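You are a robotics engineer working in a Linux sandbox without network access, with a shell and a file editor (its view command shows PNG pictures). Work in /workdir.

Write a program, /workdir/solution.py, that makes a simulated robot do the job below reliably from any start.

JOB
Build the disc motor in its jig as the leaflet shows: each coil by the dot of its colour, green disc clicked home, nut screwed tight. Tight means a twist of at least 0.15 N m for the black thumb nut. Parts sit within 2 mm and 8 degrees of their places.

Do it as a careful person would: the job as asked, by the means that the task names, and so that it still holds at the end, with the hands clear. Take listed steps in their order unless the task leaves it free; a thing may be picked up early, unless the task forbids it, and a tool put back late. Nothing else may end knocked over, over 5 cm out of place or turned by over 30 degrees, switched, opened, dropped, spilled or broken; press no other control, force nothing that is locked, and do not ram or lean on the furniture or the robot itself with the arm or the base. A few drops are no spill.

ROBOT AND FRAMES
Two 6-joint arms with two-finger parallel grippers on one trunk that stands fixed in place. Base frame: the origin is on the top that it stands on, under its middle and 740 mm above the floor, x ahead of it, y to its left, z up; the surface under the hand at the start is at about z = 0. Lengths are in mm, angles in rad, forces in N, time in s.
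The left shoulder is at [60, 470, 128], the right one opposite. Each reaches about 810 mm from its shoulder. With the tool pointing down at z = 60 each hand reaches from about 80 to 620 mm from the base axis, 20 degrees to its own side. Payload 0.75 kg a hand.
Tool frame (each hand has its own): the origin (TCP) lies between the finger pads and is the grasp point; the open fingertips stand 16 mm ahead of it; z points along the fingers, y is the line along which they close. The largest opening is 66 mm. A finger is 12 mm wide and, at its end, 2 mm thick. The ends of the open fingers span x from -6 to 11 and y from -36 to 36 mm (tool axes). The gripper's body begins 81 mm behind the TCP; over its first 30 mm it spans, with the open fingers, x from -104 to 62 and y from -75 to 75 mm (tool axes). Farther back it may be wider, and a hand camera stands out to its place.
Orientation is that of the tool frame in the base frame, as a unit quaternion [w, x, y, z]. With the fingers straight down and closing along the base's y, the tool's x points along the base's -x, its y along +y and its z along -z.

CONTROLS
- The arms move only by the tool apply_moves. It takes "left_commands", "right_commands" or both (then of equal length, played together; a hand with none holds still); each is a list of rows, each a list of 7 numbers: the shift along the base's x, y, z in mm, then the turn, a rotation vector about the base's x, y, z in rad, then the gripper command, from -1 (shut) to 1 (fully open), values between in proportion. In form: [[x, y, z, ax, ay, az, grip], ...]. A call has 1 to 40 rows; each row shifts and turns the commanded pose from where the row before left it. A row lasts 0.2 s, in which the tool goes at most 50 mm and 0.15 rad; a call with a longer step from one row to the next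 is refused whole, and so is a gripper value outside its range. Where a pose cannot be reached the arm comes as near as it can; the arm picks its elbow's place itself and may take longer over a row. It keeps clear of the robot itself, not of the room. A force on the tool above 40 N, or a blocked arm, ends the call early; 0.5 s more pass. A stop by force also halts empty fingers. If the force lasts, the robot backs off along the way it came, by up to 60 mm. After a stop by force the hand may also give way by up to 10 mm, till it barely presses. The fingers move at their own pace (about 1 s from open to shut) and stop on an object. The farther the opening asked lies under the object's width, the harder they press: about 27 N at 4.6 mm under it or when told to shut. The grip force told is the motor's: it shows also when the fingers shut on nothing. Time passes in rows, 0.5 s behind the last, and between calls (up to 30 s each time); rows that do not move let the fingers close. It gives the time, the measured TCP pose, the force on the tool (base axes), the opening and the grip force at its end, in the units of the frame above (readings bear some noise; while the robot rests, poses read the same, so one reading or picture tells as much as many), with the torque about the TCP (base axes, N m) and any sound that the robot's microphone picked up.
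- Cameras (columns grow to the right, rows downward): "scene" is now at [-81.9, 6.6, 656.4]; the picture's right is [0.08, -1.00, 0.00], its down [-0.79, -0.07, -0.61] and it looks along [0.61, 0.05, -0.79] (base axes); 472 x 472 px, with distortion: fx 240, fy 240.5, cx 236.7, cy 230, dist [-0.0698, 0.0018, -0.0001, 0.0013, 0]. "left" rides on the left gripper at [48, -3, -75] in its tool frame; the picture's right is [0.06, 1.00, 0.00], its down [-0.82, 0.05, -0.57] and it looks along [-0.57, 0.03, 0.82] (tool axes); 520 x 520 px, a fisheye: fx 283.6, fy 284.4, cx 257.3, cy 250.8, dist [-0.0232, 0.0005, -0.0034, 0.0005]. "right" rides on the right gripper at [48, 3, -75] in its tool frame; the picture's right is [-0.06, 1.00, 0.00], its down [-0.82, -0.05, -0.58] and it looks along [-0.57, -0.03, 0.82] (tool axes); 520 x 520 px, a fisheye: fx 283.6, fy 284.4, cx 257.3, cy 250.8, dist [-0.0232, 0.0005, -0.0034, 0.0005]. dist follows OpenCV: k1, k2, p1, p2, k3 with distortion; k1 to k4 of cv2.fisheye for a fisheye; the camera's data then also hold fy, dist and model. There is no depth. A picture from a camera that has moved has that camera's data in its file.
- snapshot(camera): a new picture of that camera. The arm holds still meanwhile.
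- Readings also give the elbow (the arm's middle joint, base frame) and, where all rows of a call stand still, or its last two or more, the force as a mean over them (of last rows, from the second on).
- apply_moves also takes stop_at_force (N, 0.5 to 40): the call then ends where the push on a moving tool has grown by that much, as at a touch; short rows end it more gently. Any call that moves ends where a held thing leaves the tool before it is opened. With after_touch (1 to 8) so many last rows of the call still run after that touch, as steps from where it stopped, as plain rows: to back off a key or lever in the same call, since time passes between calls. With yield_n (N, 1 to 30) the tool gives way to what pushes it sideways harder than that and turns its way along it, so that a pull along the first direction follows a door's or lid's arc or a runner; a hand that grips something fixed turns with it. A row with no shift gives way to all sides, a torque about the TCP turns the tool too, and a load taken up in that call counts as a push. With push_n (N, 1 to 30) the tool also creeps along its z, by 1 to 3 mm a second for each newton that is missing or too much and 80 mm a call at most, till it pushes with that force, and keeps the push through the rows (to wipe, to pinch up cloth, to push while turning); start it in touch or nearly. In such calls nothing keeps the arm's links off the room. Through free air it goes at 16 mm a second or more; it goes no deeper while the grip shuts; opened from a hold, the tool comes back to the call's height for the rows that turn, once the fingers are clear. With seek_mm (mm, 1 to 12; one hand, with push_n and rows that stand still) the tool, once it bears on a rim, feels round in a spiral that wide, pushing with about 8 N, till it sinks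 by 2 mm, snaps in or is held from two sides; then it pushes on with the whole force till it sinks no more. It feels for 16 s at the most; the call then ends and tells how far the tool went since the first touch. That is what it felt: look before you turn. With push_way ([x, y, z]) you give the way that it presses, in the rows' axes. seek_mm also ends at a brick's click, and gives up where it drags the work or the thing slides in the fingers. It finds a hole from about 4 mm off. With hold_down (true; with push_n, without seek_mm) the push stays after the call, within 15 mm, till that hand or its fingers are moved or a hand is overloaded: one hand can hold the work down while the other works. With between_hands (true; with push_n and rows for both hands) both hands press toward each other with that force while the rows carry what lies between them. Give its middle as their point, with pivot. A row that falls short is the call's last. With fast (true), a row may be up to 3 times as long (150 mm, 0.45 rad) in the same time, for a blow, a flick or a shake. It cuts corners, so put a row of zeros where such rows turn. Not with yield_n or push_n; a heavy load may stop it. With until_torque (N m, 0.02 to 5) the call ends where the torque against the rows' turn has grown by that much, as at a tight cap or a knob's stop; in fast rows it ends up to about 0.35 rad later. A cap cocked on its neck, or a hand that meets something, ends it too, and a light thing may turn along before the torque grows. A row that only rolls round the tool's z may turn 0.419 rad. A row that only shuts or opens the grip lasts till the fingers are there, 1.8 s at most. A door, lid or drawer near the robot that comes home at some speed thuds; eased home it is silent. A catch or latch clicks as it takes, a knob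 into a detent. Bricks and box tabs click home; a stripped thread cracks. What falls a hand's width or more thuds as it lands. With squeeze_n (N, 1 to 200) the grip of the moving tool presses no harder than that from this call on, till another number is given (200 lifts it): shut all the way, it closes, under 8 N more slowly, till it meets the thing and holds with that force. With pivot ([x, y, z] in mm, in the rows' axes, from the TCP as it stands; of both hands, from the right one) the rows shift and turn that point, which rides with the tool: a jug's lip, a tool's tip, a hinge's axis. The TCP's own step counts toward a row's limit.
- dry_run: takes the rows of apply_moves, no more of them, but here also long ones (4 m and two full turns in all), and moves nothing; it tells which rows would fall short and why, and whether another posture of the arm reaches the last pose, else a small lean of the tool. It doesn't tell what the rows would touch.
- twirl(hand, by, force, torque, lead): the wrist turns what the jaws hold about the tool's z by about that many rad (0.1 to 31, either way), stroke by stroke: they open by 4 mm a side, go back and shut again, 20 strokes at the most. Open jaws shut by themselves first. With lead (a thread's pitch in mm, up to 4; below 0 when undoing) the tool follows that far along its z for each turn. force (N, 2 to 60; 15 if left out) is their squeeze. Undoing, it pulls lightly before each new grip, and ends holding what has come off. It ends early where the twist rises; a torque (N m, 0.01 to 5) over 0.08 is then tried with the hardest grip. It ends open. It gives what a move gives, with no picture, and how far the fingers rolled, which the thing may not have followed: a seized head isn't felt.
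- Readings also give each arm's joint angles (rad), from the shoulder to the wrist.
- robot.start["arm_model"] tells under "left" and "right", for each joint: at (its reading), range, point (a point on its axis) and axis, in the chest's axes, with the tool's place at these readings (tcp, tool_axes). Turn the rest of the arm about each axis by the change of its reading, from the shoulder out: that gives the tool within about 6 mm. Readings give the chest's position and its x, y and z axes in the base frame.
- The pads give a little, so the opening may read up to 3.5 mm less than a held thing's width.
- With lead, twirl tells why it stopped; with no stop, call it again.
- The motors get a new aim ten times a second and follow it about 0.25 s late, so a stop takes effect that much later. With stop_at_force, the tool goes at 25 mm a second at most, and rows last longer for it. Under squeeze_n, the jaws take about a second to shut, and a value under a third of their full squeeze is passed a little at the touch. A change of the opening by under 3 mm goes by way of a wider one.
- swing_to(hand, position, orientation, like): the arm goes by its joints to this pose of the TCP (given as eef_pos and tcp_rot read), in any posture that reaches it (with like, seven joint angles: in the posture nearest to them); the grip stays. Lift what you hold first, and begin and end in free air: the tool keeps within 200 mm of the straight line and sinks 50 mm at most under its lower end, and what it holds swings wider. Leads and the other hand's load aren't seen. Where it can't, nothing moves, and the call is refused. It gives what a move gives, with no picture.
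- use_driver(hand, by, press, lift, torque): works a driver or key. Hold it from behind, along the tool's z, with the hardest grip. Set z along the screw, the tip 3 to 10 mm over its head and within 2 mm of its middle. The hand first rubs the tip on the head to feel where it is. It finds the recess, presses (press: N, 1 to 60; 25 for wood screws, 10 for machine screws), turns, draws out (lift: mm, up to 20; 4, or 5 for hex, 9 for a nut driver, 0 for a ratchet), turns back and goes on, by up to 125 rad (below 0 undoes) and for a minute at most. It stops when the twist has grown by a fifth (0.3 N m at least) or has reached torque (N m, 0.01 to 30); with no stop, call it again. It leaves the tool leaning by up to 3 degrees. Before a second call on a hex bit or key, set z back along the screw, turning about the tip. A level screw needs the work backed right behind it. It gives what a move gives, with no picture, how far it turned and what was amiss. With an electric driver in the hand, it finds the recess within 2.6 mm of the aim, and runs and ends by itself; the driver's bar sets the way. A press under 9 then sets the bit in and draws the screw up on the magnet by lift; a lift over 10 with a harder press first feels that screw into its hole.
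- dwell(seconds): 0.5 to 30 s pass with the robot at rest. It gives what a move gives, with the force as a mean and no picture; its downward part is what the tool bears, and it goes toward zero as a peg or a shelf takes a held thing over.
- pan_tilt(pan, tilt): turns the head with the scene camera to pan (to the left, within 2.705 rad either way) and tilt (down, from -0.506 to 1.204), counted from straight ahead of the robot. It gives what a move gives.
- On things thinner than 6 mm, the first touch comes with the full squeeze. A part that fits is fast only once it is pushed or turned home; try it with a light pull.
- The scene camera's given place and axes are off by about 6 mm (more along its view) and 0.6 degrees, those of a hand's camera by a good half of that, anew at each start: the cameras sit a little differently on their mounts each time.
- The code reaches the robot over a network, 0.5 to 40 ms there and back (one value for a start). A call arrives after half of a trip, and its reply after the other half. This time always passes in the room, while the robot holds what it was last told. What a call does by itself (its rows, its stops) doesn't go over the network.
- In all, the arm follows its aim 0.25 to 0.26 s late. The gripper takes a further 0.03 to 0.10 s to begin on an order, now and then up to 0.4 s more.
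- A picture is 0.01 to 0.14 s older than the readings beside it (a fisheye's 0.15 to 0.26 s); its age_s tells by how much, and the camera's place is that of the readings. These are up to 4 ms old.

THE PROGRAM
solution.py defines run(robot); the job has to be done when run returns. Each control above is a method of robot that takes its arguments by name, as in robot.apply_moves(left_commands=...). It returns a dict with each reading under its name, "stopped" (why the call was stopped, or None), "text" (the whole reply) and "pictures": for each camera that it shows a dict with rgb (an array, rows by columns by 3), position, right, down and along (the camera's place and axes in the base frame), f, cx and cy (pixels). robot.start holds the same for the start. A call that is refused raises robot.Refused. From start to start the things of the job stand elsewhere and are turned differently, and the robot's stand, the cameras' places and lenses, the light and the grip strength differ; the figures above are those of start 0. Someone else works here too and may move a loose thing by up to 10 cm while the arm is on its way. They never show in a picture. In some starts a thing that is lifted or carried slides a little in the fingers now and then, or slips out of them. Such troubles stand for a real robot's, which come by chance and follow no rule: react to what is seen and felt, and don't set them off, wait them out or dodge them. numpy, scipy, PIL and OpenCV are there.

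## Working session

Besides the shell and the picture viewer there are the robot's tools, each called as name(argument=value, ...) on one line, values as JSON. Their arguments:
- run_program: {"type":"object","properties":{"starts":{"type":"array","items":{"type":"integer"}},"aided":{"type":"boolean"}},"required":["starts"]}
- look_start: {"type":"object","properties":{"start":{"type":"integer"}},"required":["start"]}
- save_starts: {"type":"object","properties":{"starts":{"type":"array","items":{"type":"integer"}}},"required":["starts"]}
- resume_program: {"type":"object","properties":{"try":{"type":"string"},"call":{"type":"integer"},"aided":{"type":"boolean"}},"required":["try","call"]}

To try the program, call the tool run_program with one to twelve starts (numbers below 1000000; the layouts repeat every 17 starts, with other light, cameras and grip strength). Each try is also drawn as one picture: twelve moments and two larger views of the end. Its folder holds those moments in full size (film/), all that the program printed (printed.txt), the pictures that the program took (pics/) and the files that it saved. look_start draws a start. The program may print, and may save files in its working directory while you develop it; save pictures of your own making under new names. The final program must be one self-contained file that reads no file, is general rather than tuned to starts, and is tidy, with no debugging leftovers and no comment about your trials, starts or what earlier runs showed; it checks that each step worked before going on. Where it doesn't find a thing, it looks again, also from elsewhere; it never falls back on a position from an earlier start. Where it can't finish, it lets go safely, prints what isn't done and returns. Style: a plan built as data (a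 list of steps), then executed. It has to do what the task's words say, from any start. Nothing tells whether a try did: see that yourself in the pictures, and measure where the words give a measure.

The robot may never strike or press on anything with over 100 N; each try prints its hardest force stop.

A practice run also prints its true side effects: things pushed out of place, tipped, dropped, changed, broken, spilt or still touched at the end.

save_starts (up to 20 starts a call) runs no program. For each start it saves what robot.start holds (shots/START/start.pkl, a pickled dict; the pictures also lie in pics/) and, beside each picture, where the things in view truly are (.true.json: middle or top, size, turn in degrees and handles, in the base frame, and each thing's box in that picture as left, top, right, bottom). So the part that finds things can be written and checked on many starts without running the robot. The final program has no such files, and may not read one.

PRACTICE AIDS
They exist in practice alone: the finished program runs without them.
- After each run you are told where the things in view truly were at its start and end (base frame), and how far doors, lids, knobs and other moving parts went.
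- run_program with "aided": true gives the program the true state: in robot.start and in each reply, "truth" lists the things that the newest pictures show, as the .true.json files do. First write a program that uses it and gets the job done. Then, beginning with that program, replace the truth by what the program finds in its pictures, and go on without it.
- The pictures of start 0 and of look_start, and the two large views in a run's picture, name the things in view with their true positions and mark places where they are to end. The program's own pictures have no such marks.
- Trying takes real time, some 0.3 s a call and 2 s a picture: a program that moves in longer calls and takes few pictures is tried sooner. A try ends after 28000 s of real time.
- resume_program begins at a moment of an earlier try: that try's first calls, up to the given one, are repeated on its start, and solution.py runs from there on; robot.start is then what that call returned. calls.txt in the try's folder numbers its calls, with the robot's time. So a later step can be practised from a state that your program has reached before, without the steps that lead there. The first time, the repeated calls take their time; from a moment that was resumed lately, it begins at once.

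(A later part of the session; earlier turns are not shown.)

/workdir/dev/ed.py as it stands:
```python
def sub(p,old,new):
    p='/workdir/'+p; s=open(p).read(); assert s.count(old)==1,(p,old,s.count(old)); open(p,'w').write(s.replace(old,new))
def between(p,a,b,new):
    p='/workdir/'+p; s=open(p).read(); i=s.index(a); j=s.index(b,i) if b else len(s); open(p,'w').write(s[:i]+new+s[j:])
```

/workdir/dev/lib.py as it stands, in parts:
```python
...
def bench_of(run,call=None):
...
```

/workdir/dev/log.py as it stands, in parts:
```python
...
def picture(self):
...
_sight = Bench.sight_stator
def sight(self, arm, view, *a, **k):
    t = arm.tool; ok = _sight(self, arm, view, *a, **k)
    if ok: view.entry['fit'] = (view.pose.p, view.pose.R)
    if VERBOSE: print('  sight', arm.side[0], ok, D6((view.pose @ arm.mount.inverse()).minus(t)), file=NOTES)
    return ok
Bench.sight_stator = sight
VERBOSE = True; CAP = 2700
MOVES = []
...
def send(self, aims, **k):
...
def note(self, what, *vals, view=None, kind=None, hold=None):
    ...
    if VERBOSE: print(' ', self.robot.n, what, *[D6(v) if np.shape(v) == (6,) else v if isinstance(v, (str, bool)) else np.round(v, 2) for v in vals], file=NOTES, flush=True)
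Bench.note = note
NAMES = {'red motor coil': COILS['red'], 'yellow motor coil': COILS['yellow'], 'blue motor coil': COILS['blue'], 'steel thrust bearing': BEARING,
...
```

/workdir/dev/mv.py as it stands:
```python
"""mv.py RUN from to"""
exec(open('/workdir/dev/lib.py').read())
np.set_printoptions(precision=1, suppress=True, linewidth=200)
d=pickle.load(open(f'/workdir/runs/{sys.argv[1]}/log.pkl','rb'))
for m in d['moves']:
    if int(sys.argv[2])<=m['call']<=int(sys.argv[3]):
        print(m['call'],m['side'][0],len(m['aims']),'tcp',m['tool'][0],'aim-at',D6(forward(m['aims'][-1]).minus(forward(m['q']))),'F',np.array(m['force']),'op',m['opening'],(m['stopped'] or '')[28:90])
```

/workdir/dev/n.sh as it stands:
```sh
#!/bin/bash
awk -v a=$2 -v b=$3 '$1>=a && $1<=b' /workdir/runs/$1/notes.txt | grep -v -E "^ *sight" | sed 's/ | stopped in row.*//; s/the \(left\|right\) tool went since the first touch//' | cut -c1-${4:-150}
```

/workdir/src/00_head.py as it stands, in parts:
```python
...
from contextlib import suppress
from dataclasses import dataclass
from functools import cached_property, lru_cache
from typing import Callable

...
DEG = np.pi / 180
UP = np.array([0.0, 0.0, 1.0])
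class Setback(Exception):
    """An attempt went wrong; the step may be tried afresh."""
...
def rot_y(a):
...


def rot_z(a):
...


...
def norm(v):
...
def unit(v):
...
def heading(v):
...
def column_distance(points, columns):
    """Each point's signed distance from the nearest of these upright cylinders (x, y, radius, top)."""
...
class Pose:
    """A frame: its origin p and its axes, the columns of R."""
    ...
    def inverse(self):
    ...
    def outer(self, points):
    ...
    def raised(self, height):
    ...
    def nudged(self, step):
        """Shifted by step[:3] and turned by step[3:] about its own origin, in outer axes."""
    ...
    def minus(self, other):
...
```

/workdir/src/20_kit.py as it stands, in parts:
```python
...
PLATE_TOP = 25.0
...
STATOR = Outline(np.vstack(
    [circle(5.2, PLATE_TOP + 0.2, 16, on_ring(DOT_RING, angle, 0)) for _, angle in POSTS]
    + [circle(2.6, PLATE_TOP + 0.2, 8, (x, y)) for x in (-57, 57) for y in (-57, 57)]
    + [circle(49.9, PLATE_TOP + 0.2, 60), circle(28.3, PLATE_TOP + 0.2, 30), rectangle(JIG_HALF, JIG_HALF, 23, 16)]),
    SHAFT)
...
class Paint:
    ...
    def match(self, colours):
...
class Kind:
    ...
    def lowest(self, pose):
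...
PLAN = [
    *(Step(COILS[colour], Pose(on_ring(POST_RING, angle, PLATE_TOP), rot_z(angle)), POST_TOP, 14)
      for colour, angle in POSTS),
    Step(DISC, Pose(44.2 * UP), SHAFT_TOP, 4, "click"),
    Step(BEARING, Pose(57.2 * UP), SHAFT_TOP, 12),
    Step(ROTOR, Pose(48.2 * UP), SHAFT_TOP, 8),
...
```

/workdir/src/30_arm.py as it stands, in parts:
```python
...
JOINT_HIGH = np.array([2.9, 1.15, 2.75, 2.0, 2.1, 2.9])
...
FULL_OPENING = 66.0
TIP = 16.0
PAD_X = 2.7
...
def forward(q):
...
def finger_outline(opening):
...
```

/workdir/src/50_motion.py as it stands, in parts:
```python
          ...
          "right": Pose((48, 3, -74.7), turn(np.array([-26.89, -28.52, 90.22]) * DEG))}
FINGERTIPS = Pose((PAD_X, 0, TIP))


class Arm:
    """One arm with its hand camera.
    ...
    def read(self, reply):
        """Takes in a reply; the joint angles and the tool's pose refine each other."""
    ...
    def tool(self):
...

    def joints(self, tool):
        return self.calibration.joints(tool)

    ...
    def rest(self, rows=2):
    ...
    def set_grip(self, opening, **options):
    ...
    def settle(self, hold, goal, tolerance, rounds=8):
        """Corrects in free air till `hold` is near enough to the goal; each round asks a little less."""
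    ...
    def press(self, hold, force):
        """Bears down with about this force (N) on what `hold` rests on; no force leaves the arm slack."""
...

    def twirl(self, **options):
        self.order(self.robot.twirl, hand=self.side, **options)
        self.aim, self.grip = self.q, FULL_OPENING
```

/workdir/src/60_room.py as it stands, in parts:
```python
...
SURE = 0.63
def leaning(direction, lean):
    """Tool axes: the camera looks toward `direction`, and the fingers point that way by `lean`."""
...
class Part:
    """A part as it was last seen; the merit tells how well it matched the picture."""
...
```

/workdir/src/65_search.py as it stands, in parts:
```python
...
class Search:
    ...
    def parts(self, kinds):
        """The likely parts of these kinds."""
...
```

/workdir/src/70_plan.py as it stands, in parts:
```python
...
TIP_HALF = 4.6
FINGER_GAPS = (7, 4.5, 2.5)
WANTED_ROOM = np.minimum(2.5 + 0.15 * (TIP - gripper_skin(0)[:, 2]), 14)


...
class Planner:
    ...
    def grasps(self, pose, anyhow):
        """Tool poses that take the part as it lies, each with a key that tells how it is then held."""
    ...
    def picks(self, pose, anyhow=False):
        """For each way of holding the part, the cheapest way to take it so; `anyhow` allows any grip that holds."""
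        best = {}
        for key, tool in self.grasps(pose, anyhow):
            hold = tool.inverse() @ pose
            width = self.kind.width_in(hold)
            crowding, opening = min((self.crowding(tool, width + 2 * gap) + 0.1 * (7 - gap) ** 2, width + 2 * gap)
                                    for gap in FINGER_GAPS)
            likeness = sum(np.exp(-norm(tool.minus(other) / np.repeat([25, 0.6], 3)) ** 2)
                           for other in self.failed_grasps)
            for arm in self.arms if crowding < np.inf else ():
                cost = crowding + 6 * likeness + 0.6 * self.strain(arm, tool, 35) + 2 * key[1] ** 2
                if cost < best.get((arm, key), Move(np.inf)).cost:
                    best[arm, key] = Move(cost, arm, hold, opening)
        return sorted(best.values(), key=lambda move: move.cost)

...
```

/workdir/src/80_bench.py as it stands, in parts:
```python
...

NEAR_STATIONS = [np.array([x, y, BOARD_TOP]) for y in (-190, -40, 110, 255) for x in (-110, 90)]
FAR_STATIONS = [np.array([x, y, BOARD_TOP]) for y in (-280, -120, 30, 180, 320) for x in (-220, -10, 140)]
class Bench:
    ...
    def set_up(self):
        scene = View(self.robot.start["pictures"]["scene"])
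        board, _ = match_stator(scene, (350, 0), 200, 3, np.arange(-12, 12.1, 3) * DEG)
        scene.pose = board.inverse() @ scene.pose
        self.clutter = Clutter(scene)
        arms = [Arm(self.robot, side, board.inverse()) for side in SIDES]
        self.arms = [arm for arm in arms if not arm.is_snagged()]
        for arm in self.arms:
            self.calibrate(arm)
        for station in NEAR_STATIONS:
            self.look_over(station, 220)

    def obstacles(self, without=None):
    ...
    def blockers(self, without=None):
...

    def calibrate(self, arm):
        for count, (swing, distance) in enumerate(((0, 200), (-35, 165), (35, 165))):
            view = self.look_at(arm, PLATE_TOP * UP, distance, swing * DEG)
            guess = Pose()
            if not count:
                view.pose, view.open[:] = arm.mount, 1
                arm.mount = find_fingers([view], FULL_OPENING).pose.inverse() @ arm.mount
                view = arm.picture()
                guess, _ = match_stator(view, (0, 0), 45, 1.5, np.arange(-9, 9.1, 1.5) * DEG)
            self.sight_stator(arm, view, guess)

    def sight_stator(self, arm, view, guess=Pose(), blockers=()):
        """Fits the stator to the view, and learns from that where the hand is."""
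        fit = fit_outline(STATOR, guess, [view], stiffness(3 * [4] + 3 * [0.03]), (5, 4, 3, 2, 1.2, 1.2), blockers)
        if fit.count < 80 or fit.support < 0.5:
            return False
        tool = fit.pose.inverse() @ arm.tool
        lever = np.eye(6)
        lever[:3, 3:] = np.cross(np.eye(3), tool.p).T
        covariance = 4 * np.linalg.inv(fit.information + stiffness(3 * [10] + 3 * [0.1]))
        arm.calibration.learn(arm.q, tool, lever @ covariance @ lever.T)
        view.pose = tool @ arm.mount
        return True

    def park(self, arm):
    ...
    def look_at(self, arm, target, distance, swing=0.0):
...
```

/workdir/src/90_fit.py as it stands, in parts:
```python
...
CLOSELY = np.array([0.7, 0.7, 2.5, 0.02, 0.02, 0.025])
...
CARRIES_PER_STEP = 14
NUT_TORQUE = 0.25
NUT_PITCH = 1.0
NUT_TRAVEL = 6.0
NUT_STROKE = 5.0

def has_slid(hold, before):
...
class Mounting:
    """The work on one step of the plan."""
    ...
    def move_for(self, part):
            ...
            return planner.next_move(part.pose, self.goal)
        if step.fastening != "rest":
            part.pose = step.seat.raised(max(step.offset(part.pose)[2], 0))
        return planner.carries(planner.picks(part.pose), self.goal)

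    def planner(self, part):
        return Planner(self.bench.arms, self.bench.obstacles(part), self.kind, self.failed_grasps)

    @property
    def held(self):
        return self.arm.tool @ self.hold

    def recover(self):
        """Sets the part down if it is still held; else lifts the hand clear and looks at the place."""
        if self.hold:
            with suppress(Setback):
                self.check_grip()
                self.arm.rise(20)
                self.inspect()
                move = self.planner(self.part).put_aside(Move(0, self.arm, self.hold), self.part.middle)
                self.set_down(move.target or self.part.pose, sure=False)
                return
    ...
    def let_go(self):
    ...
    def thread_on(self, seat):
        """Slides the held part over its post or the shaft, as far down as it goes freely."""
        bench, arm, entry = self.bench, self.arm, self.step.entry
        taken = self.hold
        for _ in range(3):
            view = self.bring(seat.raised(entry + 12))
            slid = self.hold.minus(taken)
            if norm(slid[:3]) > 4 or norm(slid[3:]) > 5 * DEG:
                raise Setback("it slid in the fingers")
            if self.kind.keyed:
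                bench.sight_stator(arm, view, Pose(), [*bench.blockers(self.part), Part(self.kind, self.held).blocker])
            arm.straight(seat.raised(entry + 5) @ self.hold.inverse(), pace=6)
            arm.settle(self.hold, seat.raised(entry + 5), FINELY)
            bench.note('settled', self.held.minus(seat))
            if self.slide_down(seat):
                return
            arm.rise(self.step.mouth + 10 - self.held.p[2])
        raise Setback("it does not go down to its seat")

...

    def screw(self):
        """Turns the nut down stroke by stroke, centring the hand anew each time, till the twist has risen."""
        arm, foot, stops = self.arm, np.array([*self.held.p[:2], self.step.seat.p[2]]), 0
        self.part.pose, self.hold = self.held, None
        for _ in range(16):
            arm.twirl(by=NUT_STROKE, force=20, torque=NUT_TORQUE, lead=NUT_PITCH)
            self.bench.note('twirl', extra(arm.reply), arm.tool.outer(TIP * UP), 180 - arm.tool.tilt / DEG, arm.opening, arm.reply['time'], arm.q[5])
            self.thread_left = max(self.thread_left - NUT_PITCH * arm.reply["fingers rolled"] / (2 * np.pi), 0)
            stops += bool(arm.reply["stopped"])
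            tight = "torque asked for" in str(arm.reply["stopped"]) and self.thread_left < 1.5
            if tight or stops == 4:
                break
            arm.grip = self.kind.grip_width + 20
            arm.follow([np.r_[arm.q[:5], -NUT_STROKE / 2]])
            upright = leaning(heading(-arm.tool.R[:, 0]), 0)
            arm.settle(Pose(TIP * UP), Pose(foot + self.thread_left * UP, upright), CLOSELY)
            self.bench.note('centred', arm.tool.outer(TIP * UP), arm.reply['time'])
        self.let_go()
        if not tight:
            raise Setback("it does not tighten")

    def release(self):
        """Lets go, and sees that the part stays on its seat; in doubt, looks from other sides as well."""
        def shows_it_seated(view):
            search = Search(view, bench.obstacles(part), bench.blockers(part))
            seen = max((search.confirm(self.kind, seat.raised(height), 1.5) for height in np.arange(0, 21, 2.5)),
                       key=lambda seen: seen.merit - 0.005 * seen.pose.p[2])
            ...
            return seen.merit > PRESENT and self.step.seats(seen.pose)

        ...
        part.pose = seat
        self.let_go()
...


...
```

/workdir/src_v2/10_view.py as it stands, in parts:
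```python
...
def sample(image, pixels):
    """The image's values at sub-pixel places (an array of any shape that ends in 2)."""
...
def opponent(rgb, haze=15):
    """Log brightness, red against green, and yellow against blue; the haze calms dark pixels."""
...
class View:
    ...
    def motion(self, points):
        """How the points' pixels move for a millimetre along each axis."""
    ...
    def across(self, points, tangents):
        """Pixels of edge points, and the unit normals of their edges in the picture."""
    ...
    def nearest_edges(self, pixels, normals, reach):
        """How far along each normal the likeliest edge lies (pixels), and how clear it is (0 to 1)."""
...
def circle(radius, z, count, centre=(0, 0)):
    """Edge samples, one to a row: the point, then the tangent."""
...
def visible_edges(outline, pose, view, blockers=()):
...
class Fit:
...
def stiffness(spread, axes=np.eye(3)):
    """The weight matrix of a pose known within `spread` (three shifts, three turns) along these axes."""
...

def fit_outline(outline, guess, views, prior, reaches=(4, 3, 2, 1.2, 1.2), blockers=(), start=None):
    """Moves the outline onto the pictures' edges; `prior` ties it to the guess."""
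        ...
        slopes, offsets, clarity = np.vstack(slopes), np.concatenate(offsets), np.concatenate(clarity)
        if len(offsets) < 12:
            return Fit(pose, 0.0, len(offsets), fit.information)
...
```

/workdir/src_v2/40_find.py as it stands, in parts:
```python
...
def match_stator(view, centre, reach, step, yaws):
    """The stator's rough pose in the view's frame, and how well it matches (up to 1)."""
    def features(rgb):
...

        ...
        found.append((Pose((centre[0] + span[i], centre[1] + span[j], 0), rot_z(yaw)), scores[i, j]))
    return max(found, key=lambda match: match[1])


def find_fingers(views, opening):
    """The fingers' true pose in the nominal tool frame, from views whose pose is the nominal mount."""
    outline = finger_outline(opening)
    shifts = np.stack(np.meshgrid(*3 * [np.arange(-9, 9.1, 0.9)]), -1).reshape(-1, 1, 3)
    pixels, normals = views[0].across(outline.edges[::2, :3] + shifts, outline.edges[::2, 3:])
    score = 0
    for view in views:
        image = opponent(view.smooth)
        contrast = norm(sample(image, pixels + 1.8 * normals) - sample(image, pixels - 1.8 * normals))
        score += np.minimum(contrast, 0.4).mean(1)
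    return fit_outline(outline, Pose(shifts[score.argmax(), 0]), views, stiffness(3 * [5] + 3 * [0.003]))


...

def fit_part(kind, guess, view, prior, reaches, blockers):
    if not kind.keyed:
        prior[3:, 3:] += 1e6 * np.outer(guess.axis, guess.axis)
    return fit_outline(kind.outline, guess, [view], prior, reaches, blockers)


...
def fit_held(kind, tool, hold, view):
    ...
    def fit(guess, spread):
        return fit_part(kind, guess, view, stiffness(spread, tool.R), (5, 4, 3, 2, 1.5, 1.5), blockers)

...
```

```bash
cd /workdir && rm -rf src_v3 && cp -r src src_v3 && python - <<'E'
exec(open('/workdir/dev/ed.py').read())
sub('src/40_find.py','''def find_fingers(views, opening):
    """The fingers' true pose in the nominal tool frame, from views whose pose is the nominal mount."""
    outline = finger_outline(opening)
    shifts = np.stack(np.meshgrid(*3 * [np.arange(-9, 9.1, 0.9)]), -1).reshape(-1, 1, 3)
    pixels, normals = views[0].across(outline.edges[::2, :3] + shifts, outline.edges[::2, 3:])
    score = 0
    for view in views:
        image = opponent(view.smooth)
        contrast = norm(sample(image, pixels + 1.8 * normals) - sample(image, pixels - 1.8 * normals))
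        score += np.minimum(contrast, 0.4).mean(1)
    return fit_outline(outline, Pose(shifts[score.argmax(), 0]), views, stiffness(3 * [5] + 3 * [0.003]))
''','''def find_stator(view):
    """The stator's pose in the frame of a hand camera's view, which may be off by centimetres and degrees."""
    plate = Pose(PLATE_TOP * UP)
    rough = match_stator(view, (0, 0), 60, 1.5, np.arange(-14, 14.1, 2) * DEG) @ plate
    sight, tilts = unit(rough.p - view.pose.p), (-0.05, 0, 0.05)
    guesses = [rough.nudged(np.r_[farther * sight, roll, pitch, 0]) @ plate.inverse()
               for farther in (-8, 0, 8) for roll in tilts for pitch in tilts]
    fits = [fit_outline(STATOR, guess, view, stiffness(3 * [10] + 3 * [0.06]), (7, 5, 4, 3, 2, 1.2))
            for guess in guesses]
    return max(fits, key=lambda fit: fit.evidence).pose


def find_mount(view, mount):
    """A hand camera's true pose in the tool frame, from where it sees the open fingers."""
    view = copy(view)
    view.pose, view.open = mount, np.ones_like(view.open)
    outline, image = finger_outline(FULL_OPENING), opponent(view.smooth)
    shifts = np.stack(np.meshgrid(*3 * [np.arange(-11, 11, 0.9)]), -1).reshape(-1, 1, 3)
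    pixels, normals = view.across(outline.edges[::2, :3] + shifts, outline.edges[::2, 3:])
    contrast = norm(sample(image, pixels + 1.8 * normals) - sample(image, pixels - 1.8 * normals))
    guess = Pose(shifts[np.minimum(contrast, 0.4).mean(1).argmax(), 0])
    return fit_outline(outline, guess, view, stiffness(3 * [5] + 3 * [0.003])).pose.inverse() @ mount
''')
sub('src/40_find.py','''"""The stator's rough pose in the view's frame, and how well it matches (up to 1)."""''','''"""The stator's rough pose in the view's frame."""''')
sub('src/40_find.py','return max(found, key=lambda match: match[1])','return max(found, key=lambda match: match[1])[0]')
sub('src/40_find.py','guess, [view], prior','guess, view, prior')
sub('src/00_head.py','from dataclasses','from copy import copy\nfrom dataclasses')
between('src/10_view.py','def fit_outline','        if len(offsets) < 12','''def fit_outline(outline, guess, view, prior, reaches=(4, 3, 2, 1.2, 1.2), blockers=()):
    """Moves the outline onto the picture's edges; `prior` ties it to the guess."""
    pose = guess
    fit = Fit(pose, 0.0, 0, np.zeros((6, 6)))
    for reach in reaches:
        points, tangents = visible_edges(outline, pose, view, blockers)
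        pixels, normals = view.across(points, tangents)
        offsets, clarity = view.nearest_edges(pixels, normals, reach)
        slopes = (view.motion(points) * normals).sum(-1).T
        slopes = np.c_[slopes, np.cross(points - pose.p, slopes)]
''')
sub('src/80_bench.py','board, _ = match_stator','board = match_stator')
sub('src/80_bench.py','''        for arm in self.arms:
            self.calibrate(arm)
''','''        for arm in list(self.arms):
            if not self.calibrate(arm):
                self.park(arm)
                self.arms.remove(arm)
        if not self.arms:
            raise Setback("neither hand is fit for the work")
''')
between('src/80_bench.py','    def calibrate','    def sight_stator','''    def calibrate(self, arm):
        """Learns where the hand and its camera truly are, from three good sightings; tells whether it got them."""
        for count, (swing, distance) in enumerate(STATOR_VIEWS):
            view = self.look_at(arm, PLATE_TOP * UP, distance, swing * DEG)
            if not count:
                arm.mount = find_mount(view, arm.mount)
                view = arm.picture()
            self.sight_stator(arm, view, find_stator(view), SURE)
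            if len(arm.calibration.sightings) == 3:
                return True
        return False

''')
sub('src/80_bench.py','def sight_stator(self, arm, view, guess=Pose(), blockers=()):','def sight_stator(self, arm, view, guess, least, blockers=()):')
sub('src/80_bench.py','''"""Fits the stator to the view, and learns from that where the hand is."""''','''"""Fits the stator to the view and, if the fit is good enough, learns from it where the hand is."""''')
sub('src/80_bench.py','guess, [view], stiff','guess, view, stiff')
sub('src/80_bench.py','''fit.support < 0.5:
            return False''','''fit.support < least:
            return''')
sub('src/80_bench.py','''        view.pose = tool @ arm.mount
        return True
''','''        view.pose = tool @ arm.mount
''')
sub('src/80_bench.py','NEAR_STATIONS = ','STATOR_VIEWS = ((0, 200), (-35, 165), (35, 165), (15, 180), (-20, 150), (50, 190), (-50, 190))\nNEAR_STATIONS = ')
sub('src/90_fit.py','''                bench.sight_stator(arm, view, Pose(), [*bench.blockers(self.part), Part(self.kind, self.held).blocker])''','''                blockers = [*bench.blockers(self.part), Part(self.kind, self.held).blocker]
                bench.sight_stator(arm, view, Pose(), 0.5, blockers)''')
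sub('src/90_fit.py','''            slid = self.hold.minus(taken)
            if norm(slid[:3]) > 4 or norm(slid[3:]) > 5 * DEG:''','''            if has_slid(self.hold, taken):''')
sub('dev/log.py','t = arm.tool; ok = _sight(self, arm, view, *a, **k)','t = arm.tool; n = len(arm.calibration.sightings); _sight(self, arm, view, *a, **k); ok = len(arm.calibration.sightings) > n')

between('src/50_motion.py','    def twirl',None,'''    def roll(self, angle, pace, **options):
        """Turns the wrist alone, at up to `pace` rad a row; tells whether it went all the way."""
        steps = np.linspace(0, angle, int(abs(angle) / pace) + 2)[1:]
        return self.send([self.aim + np.r_[np.zeros(5), step] for step in steps], **options)

    def wind(self, torque):
        """One stroke forward with the wrist; tells whether what the fingers hold withstood this twist."""
        while self.q[5] < STROKE_END - 0.3 and not self.roll(STROKE_END - self.q[5], 0.14, until_torque=torque / 3):
            for _ in range(8):
                if self.q[5] < JOINT_HIGH[5] - 0.1:
                    self.roll(0.05, 0.05)
                    self.rest(3)
                    self.note('wind', self.q[5], self.twist, self.tool.outer(TIP * UP))
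                    if self.twist > torque:
                        return True
        return False
''')
sub('src/50_motion.py','''    def joints(self, tool):''','''    @property
    def twist(self):
        """The torque against a forward roll of the wrist (N m)."""
        return -forward(self.q).axis @ self.reply[self.side + "_moment"]

    def joints(self, tool):''')
sub('src/50_motion.py','FINGERTIPS = Pose((PAD_X, 0, TIP))','FINGERTIPS = Pose((PAD_X, 0, TIP))\nSTROKE_END = 2.5')
between('src/90_fit.py','    def screw','    def release','''    def screw(self):
        """Turns the nut down stroke by stroke, till it is at the end of its thread and withstands the twist."""
        arm, foot = self.arm, np.array([*self.held.p[:2], self.step.seat.p[2]])
        self.part.pose, self.hold = self.held, None
        for _ in range(NUT_STROKES):
            start = arm.q[5]
            firm = arm.wind(NUT_TORQUE)
            self.bench.note('stroke', firm, arm.q[5] - start, arm.twist, arm.tool.outer(TIP * UP), 180 - arm.tool.tilt / DEG, arm.opening, arm.reply['time'])
            self.thread_left = max(self.thread_left - NUT_PITCH * (arm.q[5] - start) / (2 * np.pi), 0)
            if firm and self.thread_left < 1.5:
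                self.let_go()
                return
            arm.press(FINGERTIPS, 0)
            arm.set_grip(self.kind.grip_width + 16)
            arm.roll(-STROKE_END - arm.q[5], 0.4)
            upright = leaning(heading(-arm.tool.R[:, 0]), 0)
            arm.settle(Pose(TIP * UP), Pose(foot + self.thread_left * UP, upright), CLOSELY)
            self.bench.note('centred', arm.tool.outer(TIP * UP), arm.reply['time'])
            arm.set_grip(0)
            if arm.opening < self.kind.grip_width - 6:
                break
        self.let_go()
        raise Setback("it does not tighten")

''')
sub('src/90_fit.py','NUT_STROKE = 5.0','NUT_STROKES = 14')
sub('src/90_fit.py','NUT_TORQUE = 0.25','NUT_TORQUE = 0.3')
sub('dev/log.py','Bench.note = note','Bench.note = Arm.note = note')
E
grep -n "\[view\]\|views" src/*.py | head; python dev/resume.py 028_start31 384 torque.py
```

```text
src/65_search.py:142:    """What lies about where the part was seen, as it suits all of these views best."""
src/80_bench.py:165:        views = [self.view_of(part.middle, 120 + part.kind.radius, swing * DEG) for swing in (-35, 35)]
src/80_bench.py:166:        if searches := [self.search(view, thorough=True) for view in views if view]:
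src/90_fit.py:274:        further_views = (bench.look_at(self.arm, part.middle, 150, swing * DEG) for swing in (-50, 50))
src/90_fit.py:275:        if not (shows_it_seated(self.arm.picture()) or any(map(shows_it_seated, further_views))):
2013 lines
```

resume_program(try="028_start31", call=384)

```text
start 31: the program ran to its end; ended at 778 s after 119 calls; force stops 0; side effects: none; picture: runs/030_start31/film.png
truly, at the start (base frame, mm): red motor coil middle [445.0, 32.0, 25.0], turned 116.0 degrees; yellow motor coil middle [249.0, 96.0, 25.0], turned 46.0 degrees; blue motor coil middle [359.0, 45.0, 25.0], turned -90.0 degrees; red motor coil middle [374.0, 87.0, 25.0], turned 165.0 degrees; yellow motor coil middle [241.0, -19.0, 25.0], turned -111.0 degrees; blue motor coil middle [480.0, 107.0, 25.0], turned 67.0 degrees; steel thrust bearing middle [414.0, 220.0, 5.0], turned -79.0 degrees; motor rotor middle [374.0, -308.0, 32.0], turned 169.0 degrees; brass collar middle [200.0, 118.0, 5.0], turned -4.0 degrees; green contact disc middle [209.0, -227.0, 19.0], turned 117.0 degrees; black thumb nut middle [457.0, 173.0, 22.0], turned -26.0 degrees; motor stator middle [359.0, -75.0, 58.0], turned -90.0 degrees; motor board middle [359.0, -75.0, 12.0], turned -90.0 degrees; blue work shirt middle [326.0, 388.0, 44.0], its own corners (two of the hem, then the upper outer ends) [[233.0, 380.0, 3.0], [336.0, 405.0, 2.0], [245.0, 264.0, 12.0], [258.0, 447.0, 1.0]], the middle of its top edge [434.0, 356.0, 5.0], 12% lying open; motor leaflet middle [617.0, -36.0, 133.0], turned -91.0 degrees
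truly, at the end (base frame, mm): yellow motor coil middle [324.0, -56.0, 35.0], turned 150.0 degrees; blue motor coil middle [324.0, -96.0, 35.0], turned 30.0 degrees; motor rotor middle [359.0, -75.0, 65.0], turned -162.0 degrees; brass collar middle [358.0, -76.0, 87.0], turned 26.0 degrees; green contact disc middle [359.0, -76.0, 51.0], turned -151.0 degrees; black thumb nut middle [359.0, -76.0, 99.0], turned -59.0 degrees; motor stator middle [359.0, -76.0, 58.0], turned -90.0 degrees; motor board middle [359.0, -75.0, 12.0], turned -90.0 degrees; blue work shirt middle [326.0, 388.0, 44.0], its own corners (two of the hem, then the upper outer ends) [[233.0, 380.0, 3.0], [336.0, 405.0, 2.0], [245.0, 264.0, 12.0], [258.0, 447.0, 1.0]], the middle of its top edge [434.0, 356.0, 5.0], 12% lying open; motor leaflet middle [617.0, -36.0, 133.0], turned -91.0 degrees
1462 s;  ; seeks 0
```

```bash
cd /workdir; cut -c1-260 runs/030_start31/notes.txt; python dev/mv.py 030_start31 76 92
```

```text
  0 STEP nut 917
  4 seen nut [-188.8   70.1    6.4] 0.35 0.59 True
  4 == nut right 0.01 slant 0.0 True [-188.8   70.1    6.4] [ 0.   0.  91.2]
  7 hover [-0.4 -0.2  1.2 -0.2  0.   0. ] 0.49
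  11 at part [ 0.4 -1.3  0.6 -0.4 -0.3 -0.3]
  14 held [-0.  -0.7 -0.2 -0.   0.2 -0. ] 0.75 25.9
  16 held [ 0.   0.   0.1 -0.   0.3 -0. ] 0.72 25.9
  20 settled [ 0.6  0.5 14.5 -0.3 -0.5  0.1]
  20    at [ 0.6  0.5 14.5 -0.3 -0.5  0.1]
  21    at [ 0.  -0.3  6.2 -1.1 -0.   0.2]
  23 held [-0.2 -0.  -0.  -0.   0.1 -0. ] 0.64 25.9
  23    at [ 0.1 -0.1  6.2 -1.1  0.   0.2]
  24 stroke False 2.58 0.09 [-0.4  1.3 97.4] 1.24 25.9 613.2
  30 centred [ 0.4 -0.  97.7] 621.7
  32 stroke False 5.0 0.04 [-0.4 -0.9 97.7] 2.09 27.0 630.8
  38 centred [ 0.7 -1.1 96. ] 639.6
  40 stroke False 4.98 0.07 [-1.4  0.1 96.8] 1.31 25.9 648.6
  46 centred [-0.2 -0.1 95.5] 656.5
  48 stroke False 4.97 0.08 [-0.8  0.4 95.4] 1.33 27.0 665.4
  55 centred [-0.1  0.4 95.3] 674.0
  57 stroke False 4.97 0.11 [-0.7 -1.1 95.2] 2.26 25.9 685.1
  63 centred [ 0.5 -0.1 93.3] 693.6
  65 stroke False 4.98 0.08 [-1.1  0.  94.1] 1.29 26.6 705.4
  71 centred [ 0.6 -0.9 92.6] 713.1
  73 stroke False 4.99 0.09 [-0.4 -1.  92. ] 1.12 25.9 722.4
  77 centred [ 0.5  0.4 90.9] 728.6
  81 wind 2.52 0.24 [-0.9  2.  92.2]
  83 wind 2.56 0.28 [-0.8  2.1 92.2]
  85 wind 2.62 0.31 [-0.7  2.1 92.2]
  85 stroke True 5.11 0.31 [-0.7  2.1 92.2] 0.61 26.6 744.4
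  95 PROBE 48 1 5:-0.06 17:-0.04 30:-0.06 42:-0.06 54:-0.05 63:-0.04
  101 PROBE 48 -1 64:0.03 51:0.03 40:0.04 28:0.03 14:0.04 3:0.08
  116 PROBE 0 -1 -2:0.13 -14:0.23 -28:0.24 -40:0.22 -42:0.22 -59:0.29 -73:0.26 -89:0.27 -134:0.24 -182:0.27 -227:0.28 -278:0.32 -330:0.23 -382:0.23
76 r 13 tcp [ -1.5   0.1 106.2] aim-at [ 1.3 -0.9  1.9 -0.2 -0.2  0.4] F [ 0.4  1.  -0.1] op 44.3 
77 r 1 tcp [  0.3   0.5 106.9] aim-at [ 1.7  0.1  8.8  0.7 -0.8 -0.3] F [ 2.2  4.3 -1.2] op 44.3 
78 r 2 tcp [  1.6   0.9 108.6] aim-at [ 0.4 -0.3  7.1  0.3 -0.4 -0.3] F [ 4.3  5.5 -0.1] op 26.6 
79 r 36 tcp [ -1.2   2.2 108.2] aim-at [ 3.  -1.4  7.4  0.5 -0.8 -1.2] F [2.4 3.7 2.2] op 26.6 d): the torque grew by the amount asked; the commanded pose is
80 r 2 tcp [ -1.1   2.1 108.2] aim-at [-0.2  0.1  0.1  0.  -0.  -1.2] F [1.6 1.6 1.5] op 26.6 
81 r 3 tcp [ -1.1   2.1 108.2] aim-at [-0.2  0.1  0.1  0.  -0.  -1.1] F [1.1 1.1 1.4] op 26.6 
82 r 2 tcp [ -0.9   2.2 108.1] aim-at [-0.3  0.   0.1 -0.   0.  -1.5] F [2.4 1.5 2.1] op 26.6 
83 r 3 tcp [ -0.9   2.2 108.2] aim-at [-0.3  0.   0.  -0.1  0.  -1.5] F [2.1 1.1 1.9] op 26.6 
84 r 2 tcp [ -0.9   2.2 108.2] aim-at [-0.4  0.   0.  -0.1  0.  -1.3] F [ 0.5 -1.3 -0.1] op 26.6 
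85 r 3 tcp [ -0.8   2.2 108.2] aim-at [-0.4  0.   0.  -0.   0.  -1.1] F [-0.8 -0.1  0.7] op 26.6 
86 r 27 tcp [ -1.4   1.7 108.5] aim-at [ 0.  -0.1 -0.3 -0.1 -0.1  0. ] F [1.2 0.4 0.6] op 47.5 
87 r 1 tcp [ -1.3  -0.4 108.7] aim-at [ 0.3  0.3 -0.5 -0.  -0.3 -0.5] F [0.7 1.9 0. ] op 47.5 
88 r 1 tcp [ -1.   -0.6 108.7] aim-at [ 0.9  1.1 -0.4  0.2 -0.4 -0.7] F [-1.3 -0.8  0.7] op 47.5 
89 r 2 tcp [ -1.   -0.5 108.7] aim-at [ 0.8  0.9 -0.5  0.2 -0.4 -0.6] F [-0.4 -0.6 -0.5] op 47.5 
90 r 1 tcp [  0.2  -0.4 108.7] aim-at [-0.4  0.9 -0.5  0.1 -0.1 -0.5] F [0.1 0.7 0.8] op 47.5 
91 r 1 tcp [ -0.1  -0.1 108.6] aim-at [-0.   0.6 -0.4  0.1 -0.2 -0.5] F [0.3 1.1 0.3] op 47.5 
92 r 1 tcp [ -0.2  -0.1 108.6] aim-at [-0.   0.6 -0.4  0.1 -0.2 -0.5] F [ 0.5 -0.7  0.8] op 47.5 
```

```bash
cd /workdir && grep -n "SETBACK\|STEP" runs/029_start5/notes.txt | head -30; cat dev/sim.py dev/v2.py
```

```text
21:  41 STEP red coil 267
37:  74 STEP yellow coil 408
52:  98 STEP blue coil 517
67:  128 SETBACK DROP blue
68:  128 SETBACK the left arm was stopped on its way
71:  140 SETBACK there is no way to take it as it lies
74:  150 SETBACK there is no way to take it as it lies
77:  158 SETBACK there is no way to take it as it lies
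80:  168 SETBACK there is no way to take it as it lies
83:  178 SETBACK there is no way to take it as it lies
86:  188 SETBACK there is no way to take it as it lies
89:  198 SETBACK there is no way to take it as it lies
92:  208 SETBACK there is no way to take it as it lies
112:  308 STEP red coil 1523
117:  323 SETBACK DROP red 
118:  323 SETBACK the left arm was stopped on its way
135:  354 SETBACK it slid in the fingers
154:  388 SETBACK it slid in the fingers
174:  428 SETBACK it slid in the fingers
217:  486 SETBACK it is not on its seat
251:  547 SETBACK it does not go down to its seat
260:  572 SETBACK there is no way to go on with it as it is held
269:  599 SETBACK there is no way to go on with it as it is held
"""sim.py RUN[:call] ...: plans all the rest from a logged state"""
exec(open('/workdir/dev/lib.py').read())
np.set_printoptions(precision=0)
def sim(arg):
    run,*c=arg.split(':'); b=bench_of(run,*map(int,c)); out=[]; t0=time.time()
    for step in PLAN[sum(p.mounted for p in b.parts):]:
        M=Mounting(b,step); s=step.kind.name[:3]+':'
        for i in range(6):
            parts=b.candidates(step.kind)
            if not parts: s+='unseen'; break
            m,p=min([(M.move_for(p),p) for p in parts],key=lambda x:x[0].cost)
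            if not m.arm: s+=f'NOWAY{p.middle}{p.pose.tilt/DEG:.0f}'; p.pose=step.seat; p.mounted=True; break
            s+=f'{m.arm.side[0]}{m.cost:.0f}'+('' if m.final else f'({p.pose.tilt/DEG:.0f}>{m.target.tilt/DEG:.0f})'); p.pose=m.target
            if m.makeshift and 20<m.target.tilt/DEG<65: p.pose=Pose((*m.target.p[:2],floor_height(m.target.p)))
            if m.final: p.mounted=True; break
        out.append(s)
    return f'{arg} {time.time()-t0:.0f}s '+' '.join(out)
import multiprocessing as mp
with mp.Pool(8) as P:
    for l in P.imap(sim,sys.argv[1:]): print(l,flush=True)
"""v2.py RUN from to x y z [half]: crops about a point of all pictures in a range"""
exec(open('/workdir/dev/lib.py').read())
d,V=load(sys.argv[1]); a,b,*p=map(float,sys.argv[2:]); half=p[3] if len(p)>3 else 40; p=np.array(p[:3]); ims=[]; K={k.name:k for k in KINDS}
for v in V:
    if a<=v.e['call']<=b and v.shows(p):
        v.pose=Pose(*v.e['pose']); pts=[]
        if 'hold' in v.e: k=K[v.e['kind']]; pts=[visible_edges(k.outline,v.pose@v.mount.inverse()@Pose(*v.e['hold']),v)[0]]
        ims.append(crop(v,p,half*284/norm(p-v.pose.p),240,pts,str(v.e['call'])))
tile(ims[:10],min(5,len(ims)))
```

```bash
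cd /workdir && dev/n.sh 029_start5 128 160 130; python dev/v2.py 029_start5 128 152 -15 19 35 55
```

```text
  128 SETBACK DROP blue
  128 SETBACK the left arm was stopped on its way
  136 seen blue coil [11.7 18.3 36.6] 89.99 0.45 False
  140 seen blue coil [11.3 18.9 36.7] 89.88 0.62 True
  140 SETBACK there is no way to take it as it lies
  146 seen blue coil [11.6 18.8 36.7] 89.61 0.67 False
  150 seen blue coil [11.8 18.4 36.7] 89.56 0.63 True
  150 SETBACK there is no way to take it as it lies
  154 seen blue coil [11.7 18.1 37. ] 87.47 0.54 False
  158 seen blue coil [11.8 18.7 36.7] 89.63 0.57 True
  158 SETBACK there is no way to take it as it lies
```

View /workdir/pics/m1.png

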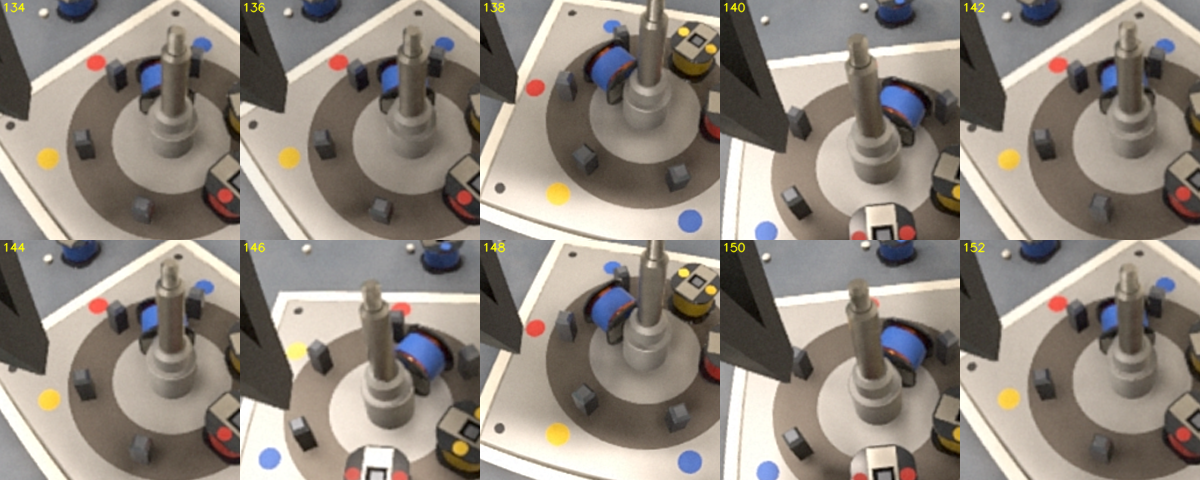

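```bash
cd /workdir && cat > dev/mc.py <<'E'
exec(open('/workdir/dev/lib.py').read())
np.set_printoptions(precision=0)
def one(seed):
    rng=np.random.default_rng(seed); b=bench_of('028_start31',41); n=rng.integers(6); step=PLAN[n]; k=step.kind
    b.parts=[p for p in b.parts if not p.kind.keyed]+[Part(s.kind,s.seat,1,True,True) for s in PLAN[:n]]
    ob=b.obstacles()
    while True:
        R=rot_z(rng.uniform(0,7))@rot_y(rng.choice([0,90,90,180])*DEG)@rot_z(rng.integers(4)*np.pi/2)
        m=np.r_[rng.uniform(-55,55,2),0]; P=Pose(m-R@k.middle,R); P=P.raised(25-k.lowest(P))
        pts=P.outer(np.vstack([k.skin,k.skin*[.5,.5,1],circle(11,9,12)[:,:3]]))
        if column_distance(np.vstack([pts,P.outer(k.middle)]),ob.columns).min()>-0.5: break
    p=Part(k,P,1,True); b.parts.append(p); t=time.time()
    m=Mounting(b,step).move_for(p)
    return bool(m.arm),n,p.middle,round(P.tilt/DEG),round(m.cost,1) if m.arm else 0,m.makeshift,round(time.time()-t,1)
import multiprocessing as mp
with mp.Pool(2) as P: R=P.map(one,range(int(sys.argv[1])))
for r in R:
    if not r[0] or r[5]: print(r)
print(sum(not r[0] for r in R),len(R),max(r[-1] for r in R))
E
python dev/mc.py 120; python - <<'E'
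exec(open('/workdir/dev/ed.py').read())
sub('src/70_plan.py','''        for key, tool in self.grasps(pose, anyhow):
            hold''','''        for (key, full), offset in product(self.grasps(pose, anyhow), SCANT_GRIPS if anyhow else [np.zeros(3)]):
            tool = full @ Pose(offset)
            hold''')
sub('src/70_plan.py','+ 2 * key[1] ** 2\n','+ 2 * key[1] ** 2 + norm(offset) / 2\n')
sub('src/70_plan.py','FINGER_GAPS = (7, 4.5, 2.5)\n','FINGER_GAPS = (7, 4.5, 2.5)\nSCANT_GRIPS = [(x, 0, z) for x in (0, -4, 4) for z in (0, -5)]\n')
sub('src/00_head.py','from typing','from itertools import product\nfrom typing')
E
python dev/mc.py 120; python dev/sim.py 029_start5:140
```

```text
(True, np.int64(5), array([-55.,  39.,  37.]), 90, np.float64(0.1), True, 0.1)
(True, np.int64(4), array([-36.,  41.,  34.]), 180, np.float64(0.2), True, 0.5)
(False, np.int64(4), array([-27., -35.,  37.]), 90, 0, True, 0.1)
(True, np.int64(0), array([ 41., -38.,  37.]), 90, np.float64(0.0), True, 0.1)
(False, np.int64(5), array([ 21., -49.,  37.]), 90, 0, True, 0.1)
(True, np.int64(3), array([ 46., -50.,  37.]), 90, np.float64(0.0), True, 0.1)
(True, np.int64(5), array([48., 50., 37.]), 90, np.float64(0.5), True, 0.1)
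(True, np.int64(5), array([-26., -41.,  34.]), 0, np.float64(5.5), True, 0.4)
(True, np.int64(0), array([44.,  2., 34.]), 0, np.float64(1.5), True, 0.2)
(False, np.int64(2), array([-11.,  20.,  34.]), 0, 0, True, 0.2)
(True, np.int64(1), array([15., 48., 37.]), 90, np.float64(3.5), True, 0.1)
(True, np.int64(5), array([-30.,  48.,  34.]), 0, np.float64(1.4), True, 0.3)
(True, np.int64(3), array([52., 47., 37.]), 90, np.float64(0.3), True, 0.1)
(True, np.int64(3), array([13., 48., 34.]), 180, np.float64(0.5), True, 0.5)
(True, np.int64(0), array([14., 17., 37.]), 90, np.float64(10.4), True, 0.2)
(True, np.int64(3), array([-32.,  38.,  37.]), 90, np.float64(1.0), True, 0.1)
(True, np.int64(4), array([-22.,  11.,  37.]), 90, np.float64(2.2), True, 0.1)
(True, np.int64(2), array([14., 52., 37.]), 90, np.float64(0.1), True, 0.1)
(False, np.int64(0), array([26., -3., 37.]), 90, 0, True, 0.1)
(True, np.int64(5), array([30., 49., 37.]), 90, np.float64(10.4), True, 0.1)
(True, np.int64(5), array([-36.,  51.,  37.]), 90, np.float64(0.1), True, 0.2)
(True, np.int64(4), array([-36.,  38.,  37.]), 90, np.float64(2.2), True, 0.1)
(True, np.int64(3), array([ 24., -46.,  34.]), 180, np.float64(13.9), True, 0.4)
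(True, np.int64(4), array([-29.,  47.,  34.]), 180, np.float64(0.4), True, 0.4)
(False, np.int64(5), array([ 27., -41.,  37.]), 90, 0, True, 0.1)
(True, np.int64(5), array([-53.,   4.,  37.]), 90, np.float64(1.2), True, 0.1)
(False, np.int64(3), array([-9., 22., 37.]), 90, 0, True, 0.1)
(True, np.int64(0), array([34., 41., 37.]), 90, np.float64(2.3), True, 0.1)
(False, np.int64(0), array([26., -1., 37.]), 90, 0, True, 0.1)
(False, np.int64(3), array([ 22., -44.,  37.]), 90, 0, True, 0.1)
(True, np.int64(0), array([-20., -55.,  37.]), 90, np.float64(0.1), True, 0.2)
(True, np.int64(2), array([-31.,   3.,  34.]), 180, np.float64(3.4), True, 0.3)
8 120 17.3
(True, np.int64(5), array([-55.,  39.,  37.]), 90, np.float64(0.1), True, 0.5)
(True, np.int64(4), array([-36.,  41.,  34.]), 180, np.float64(0.2), True, 2.3)
(True, np.int64(4), array([-27., -35.,  37.]), 90, np.float64(18.7), True, 0.4)
(True, np.int64(0), array([ 41., -38.,  37.]), 90, np.float64(0.0), True, 0.4)
(False, np.int64(5), array([ 21., -49.,  37.]), 90, 0, True, 0.4)
(True, np.int64(3), array([ 46., -50.,  37.]), 90, np.float64(0.0), True, 0.5)
(True, np.int64(5), array([48., 50., 37.]), 90, np.float64(0.5), True, 0.5)
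(True, np.int64(5), array([-26., -41.,  34.]), 0, np.float64(3.8), True, 2.2)
(True, np.int64(0), array([44.,  2., 34.]), 0, np.float64(1.5), True, 1.0)
(True, np.int64(2), array([-11.,  20.,  34.]), 0, np.float64(3.5), True, 1.7)
(True, np.int64(1), array([15., 48., 37.]), 90, np.float64(3.5), True, 0.3)
(True, np.int64(5), array([-30.,  48.,  34.]), 0, np.float64(1.4), True, 1.4)
(True, np.int64(3), array([52., 47., 37.]), 90, np.float64(0.3), True, 0.3)
(True, np.int64(3), array([13., 48., 34.]), 180, np.float64(0.5), True, 2.6)
(True, np.int64(0), array([14., 17., 37.]), 90, np.float64(2.2), True, 0.3)
(True, np.int64(3), array([-32.,  38.,  37.]), 90, np.float64(1.0), True, 0.4)
(True, np.int64(4), array([-22.,  11.,  37.]), 90, np.float64(2.2), True, 0.6)
(True, np.int64(2), array([14., 52., 37.]), 90, np.float64(0.1), True, 0.5)
(True, np.int64(0), array([26., -3., 37.]), 90, np.float64(3.9), True, 0.4)
(True, np.int64(5), array([30., 49., 37.]), 90, np.float64(6.6), True, 0.5)
(True, np.int64(5), array([-36.,  51.,  37.]), 90, np.float64(0.1), True, 0.5)
(True, np.int64(4), array([-36.,  38.,  37.]), 90, np.float64(2.2), True, 0.4)
(True, np.int64(3), array([ 24., -46.,  34.]), 180, np.float64(4.5), True, 1.5)
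(True, np.int64(4), array([-29.,  47.,  34.]), 180, np.float64(0.4), True, 2.1)
(True, np.int64(5), array([ 27., -41.,  37.]), 90, np.float64(12.7), True, 0.4)
(True, np.int64(5), array([-53.,   4.,  37.]), 90, np.float64(1.2), True, 0.4)
(True, np.int64(3), array([-9., 22., 37.]), 90, np.float64(15.6), True, 0.4)
(True, np.int64(0), array([34., 41., 37.]), 90, np.float64(2.3), True, 0.3)
(False, np.int64(0), array([26., -1., 37.]), 90, 0, True, 0.3)
(False, np.int64(3), array([ 22., -44.,  37.]), 90, 0, True, 0.4)
(True, np.int64(0), array([-20., -55.,  37.]), 90, np.float64(0.1), True, 0.4)
(True, np.int64(2), array([-31.,   3.,  34.]), 180, np.float64(2.9), True, 2.1)
3 120 19.5
029_start5:140 13s blu:r4(90>90)l5 red:l1 yel:l1 blu:l13(90>90)l8(90>0)r0 gre:r0 bea:l2 rot:r0 col:l2 nut:l5(0>0)r0
```

```bash
cd /workdir && python - <<'E'
exec(open('/workdir/dev/ed.py').read())
between('src/50_motion.py','    def wind',None,'''    def wind(self, torque):
        """One stroke of the wrist, which goes in small steps up to this twist where it meets resistance.

        Returns the greatest twist that was withstood.
        """
        twist = 0.0
        while self.q[5] < STROKE_END - 0.3 and not self.roll(STROKE_END - self.q[5], 0.14, until_torque=0.1):
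            for _ in range(8):
                self.roll(0.05, 0.05)
                self.rest(3)
                self.note('wind', self.q[5], self.twist, self.tool.outer(TIP * UP))
                twist = max(twist, self.twist)
                if twist > torque or self.q[5] > JOINT_HIGH[5] - 0.1:
                    return twist
            if twist > 0.85 * torque:
                break
        return twist
''')
sub('src/90_fit.py','''        self.part.pose, self.hold = self.held, None
        for _ in range(NUT_STROKES):
            start = arm.q[5]
            firm = arm.wind(NUT_TORQUE)
''','''        self.part.pose, self.hold, drags = self.held, None, [WRIST_DRAG]
        for _ in range(NUT_STROKES):
            start, wanted = arm.q[5], NUT_TORQUE + np.mean(drags)
            firm = arm.wind(wanted) > 0.85 * wanted
''')
sub('src/90_fit.py','''            arm.roll(-STROKE_END - arm.q[5], 0.4)
''','''            arm.roll(-STROKE_END - arm.q[5], 0.4)
            drags.append(-arm.twist)
''')
sub('src/90_fit.py',"note('centred', ","note('centred', drags[-1], ")
sub('src/90_fit.py','NUT_TORQUE = 0.3','WRIST_DRAG = 0.05\nNUT_TORQUE = 0.26')
sub('dev/log.py','CAP = 2700','CAP = 11000')
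E
python dev/build.py log.py; python -c "print([(s,s%17) for s in (42,34,35,36,38,39,40,41,43,44,45,46)])"
```

```text
1987 lines
[(42, 8), (34, 0), (35, 1), (36, 2), (38, 4), (39, 5), (40, 6), (41, 7), (43, 9), (44, 10), (45, 11), (46, 12)]
```

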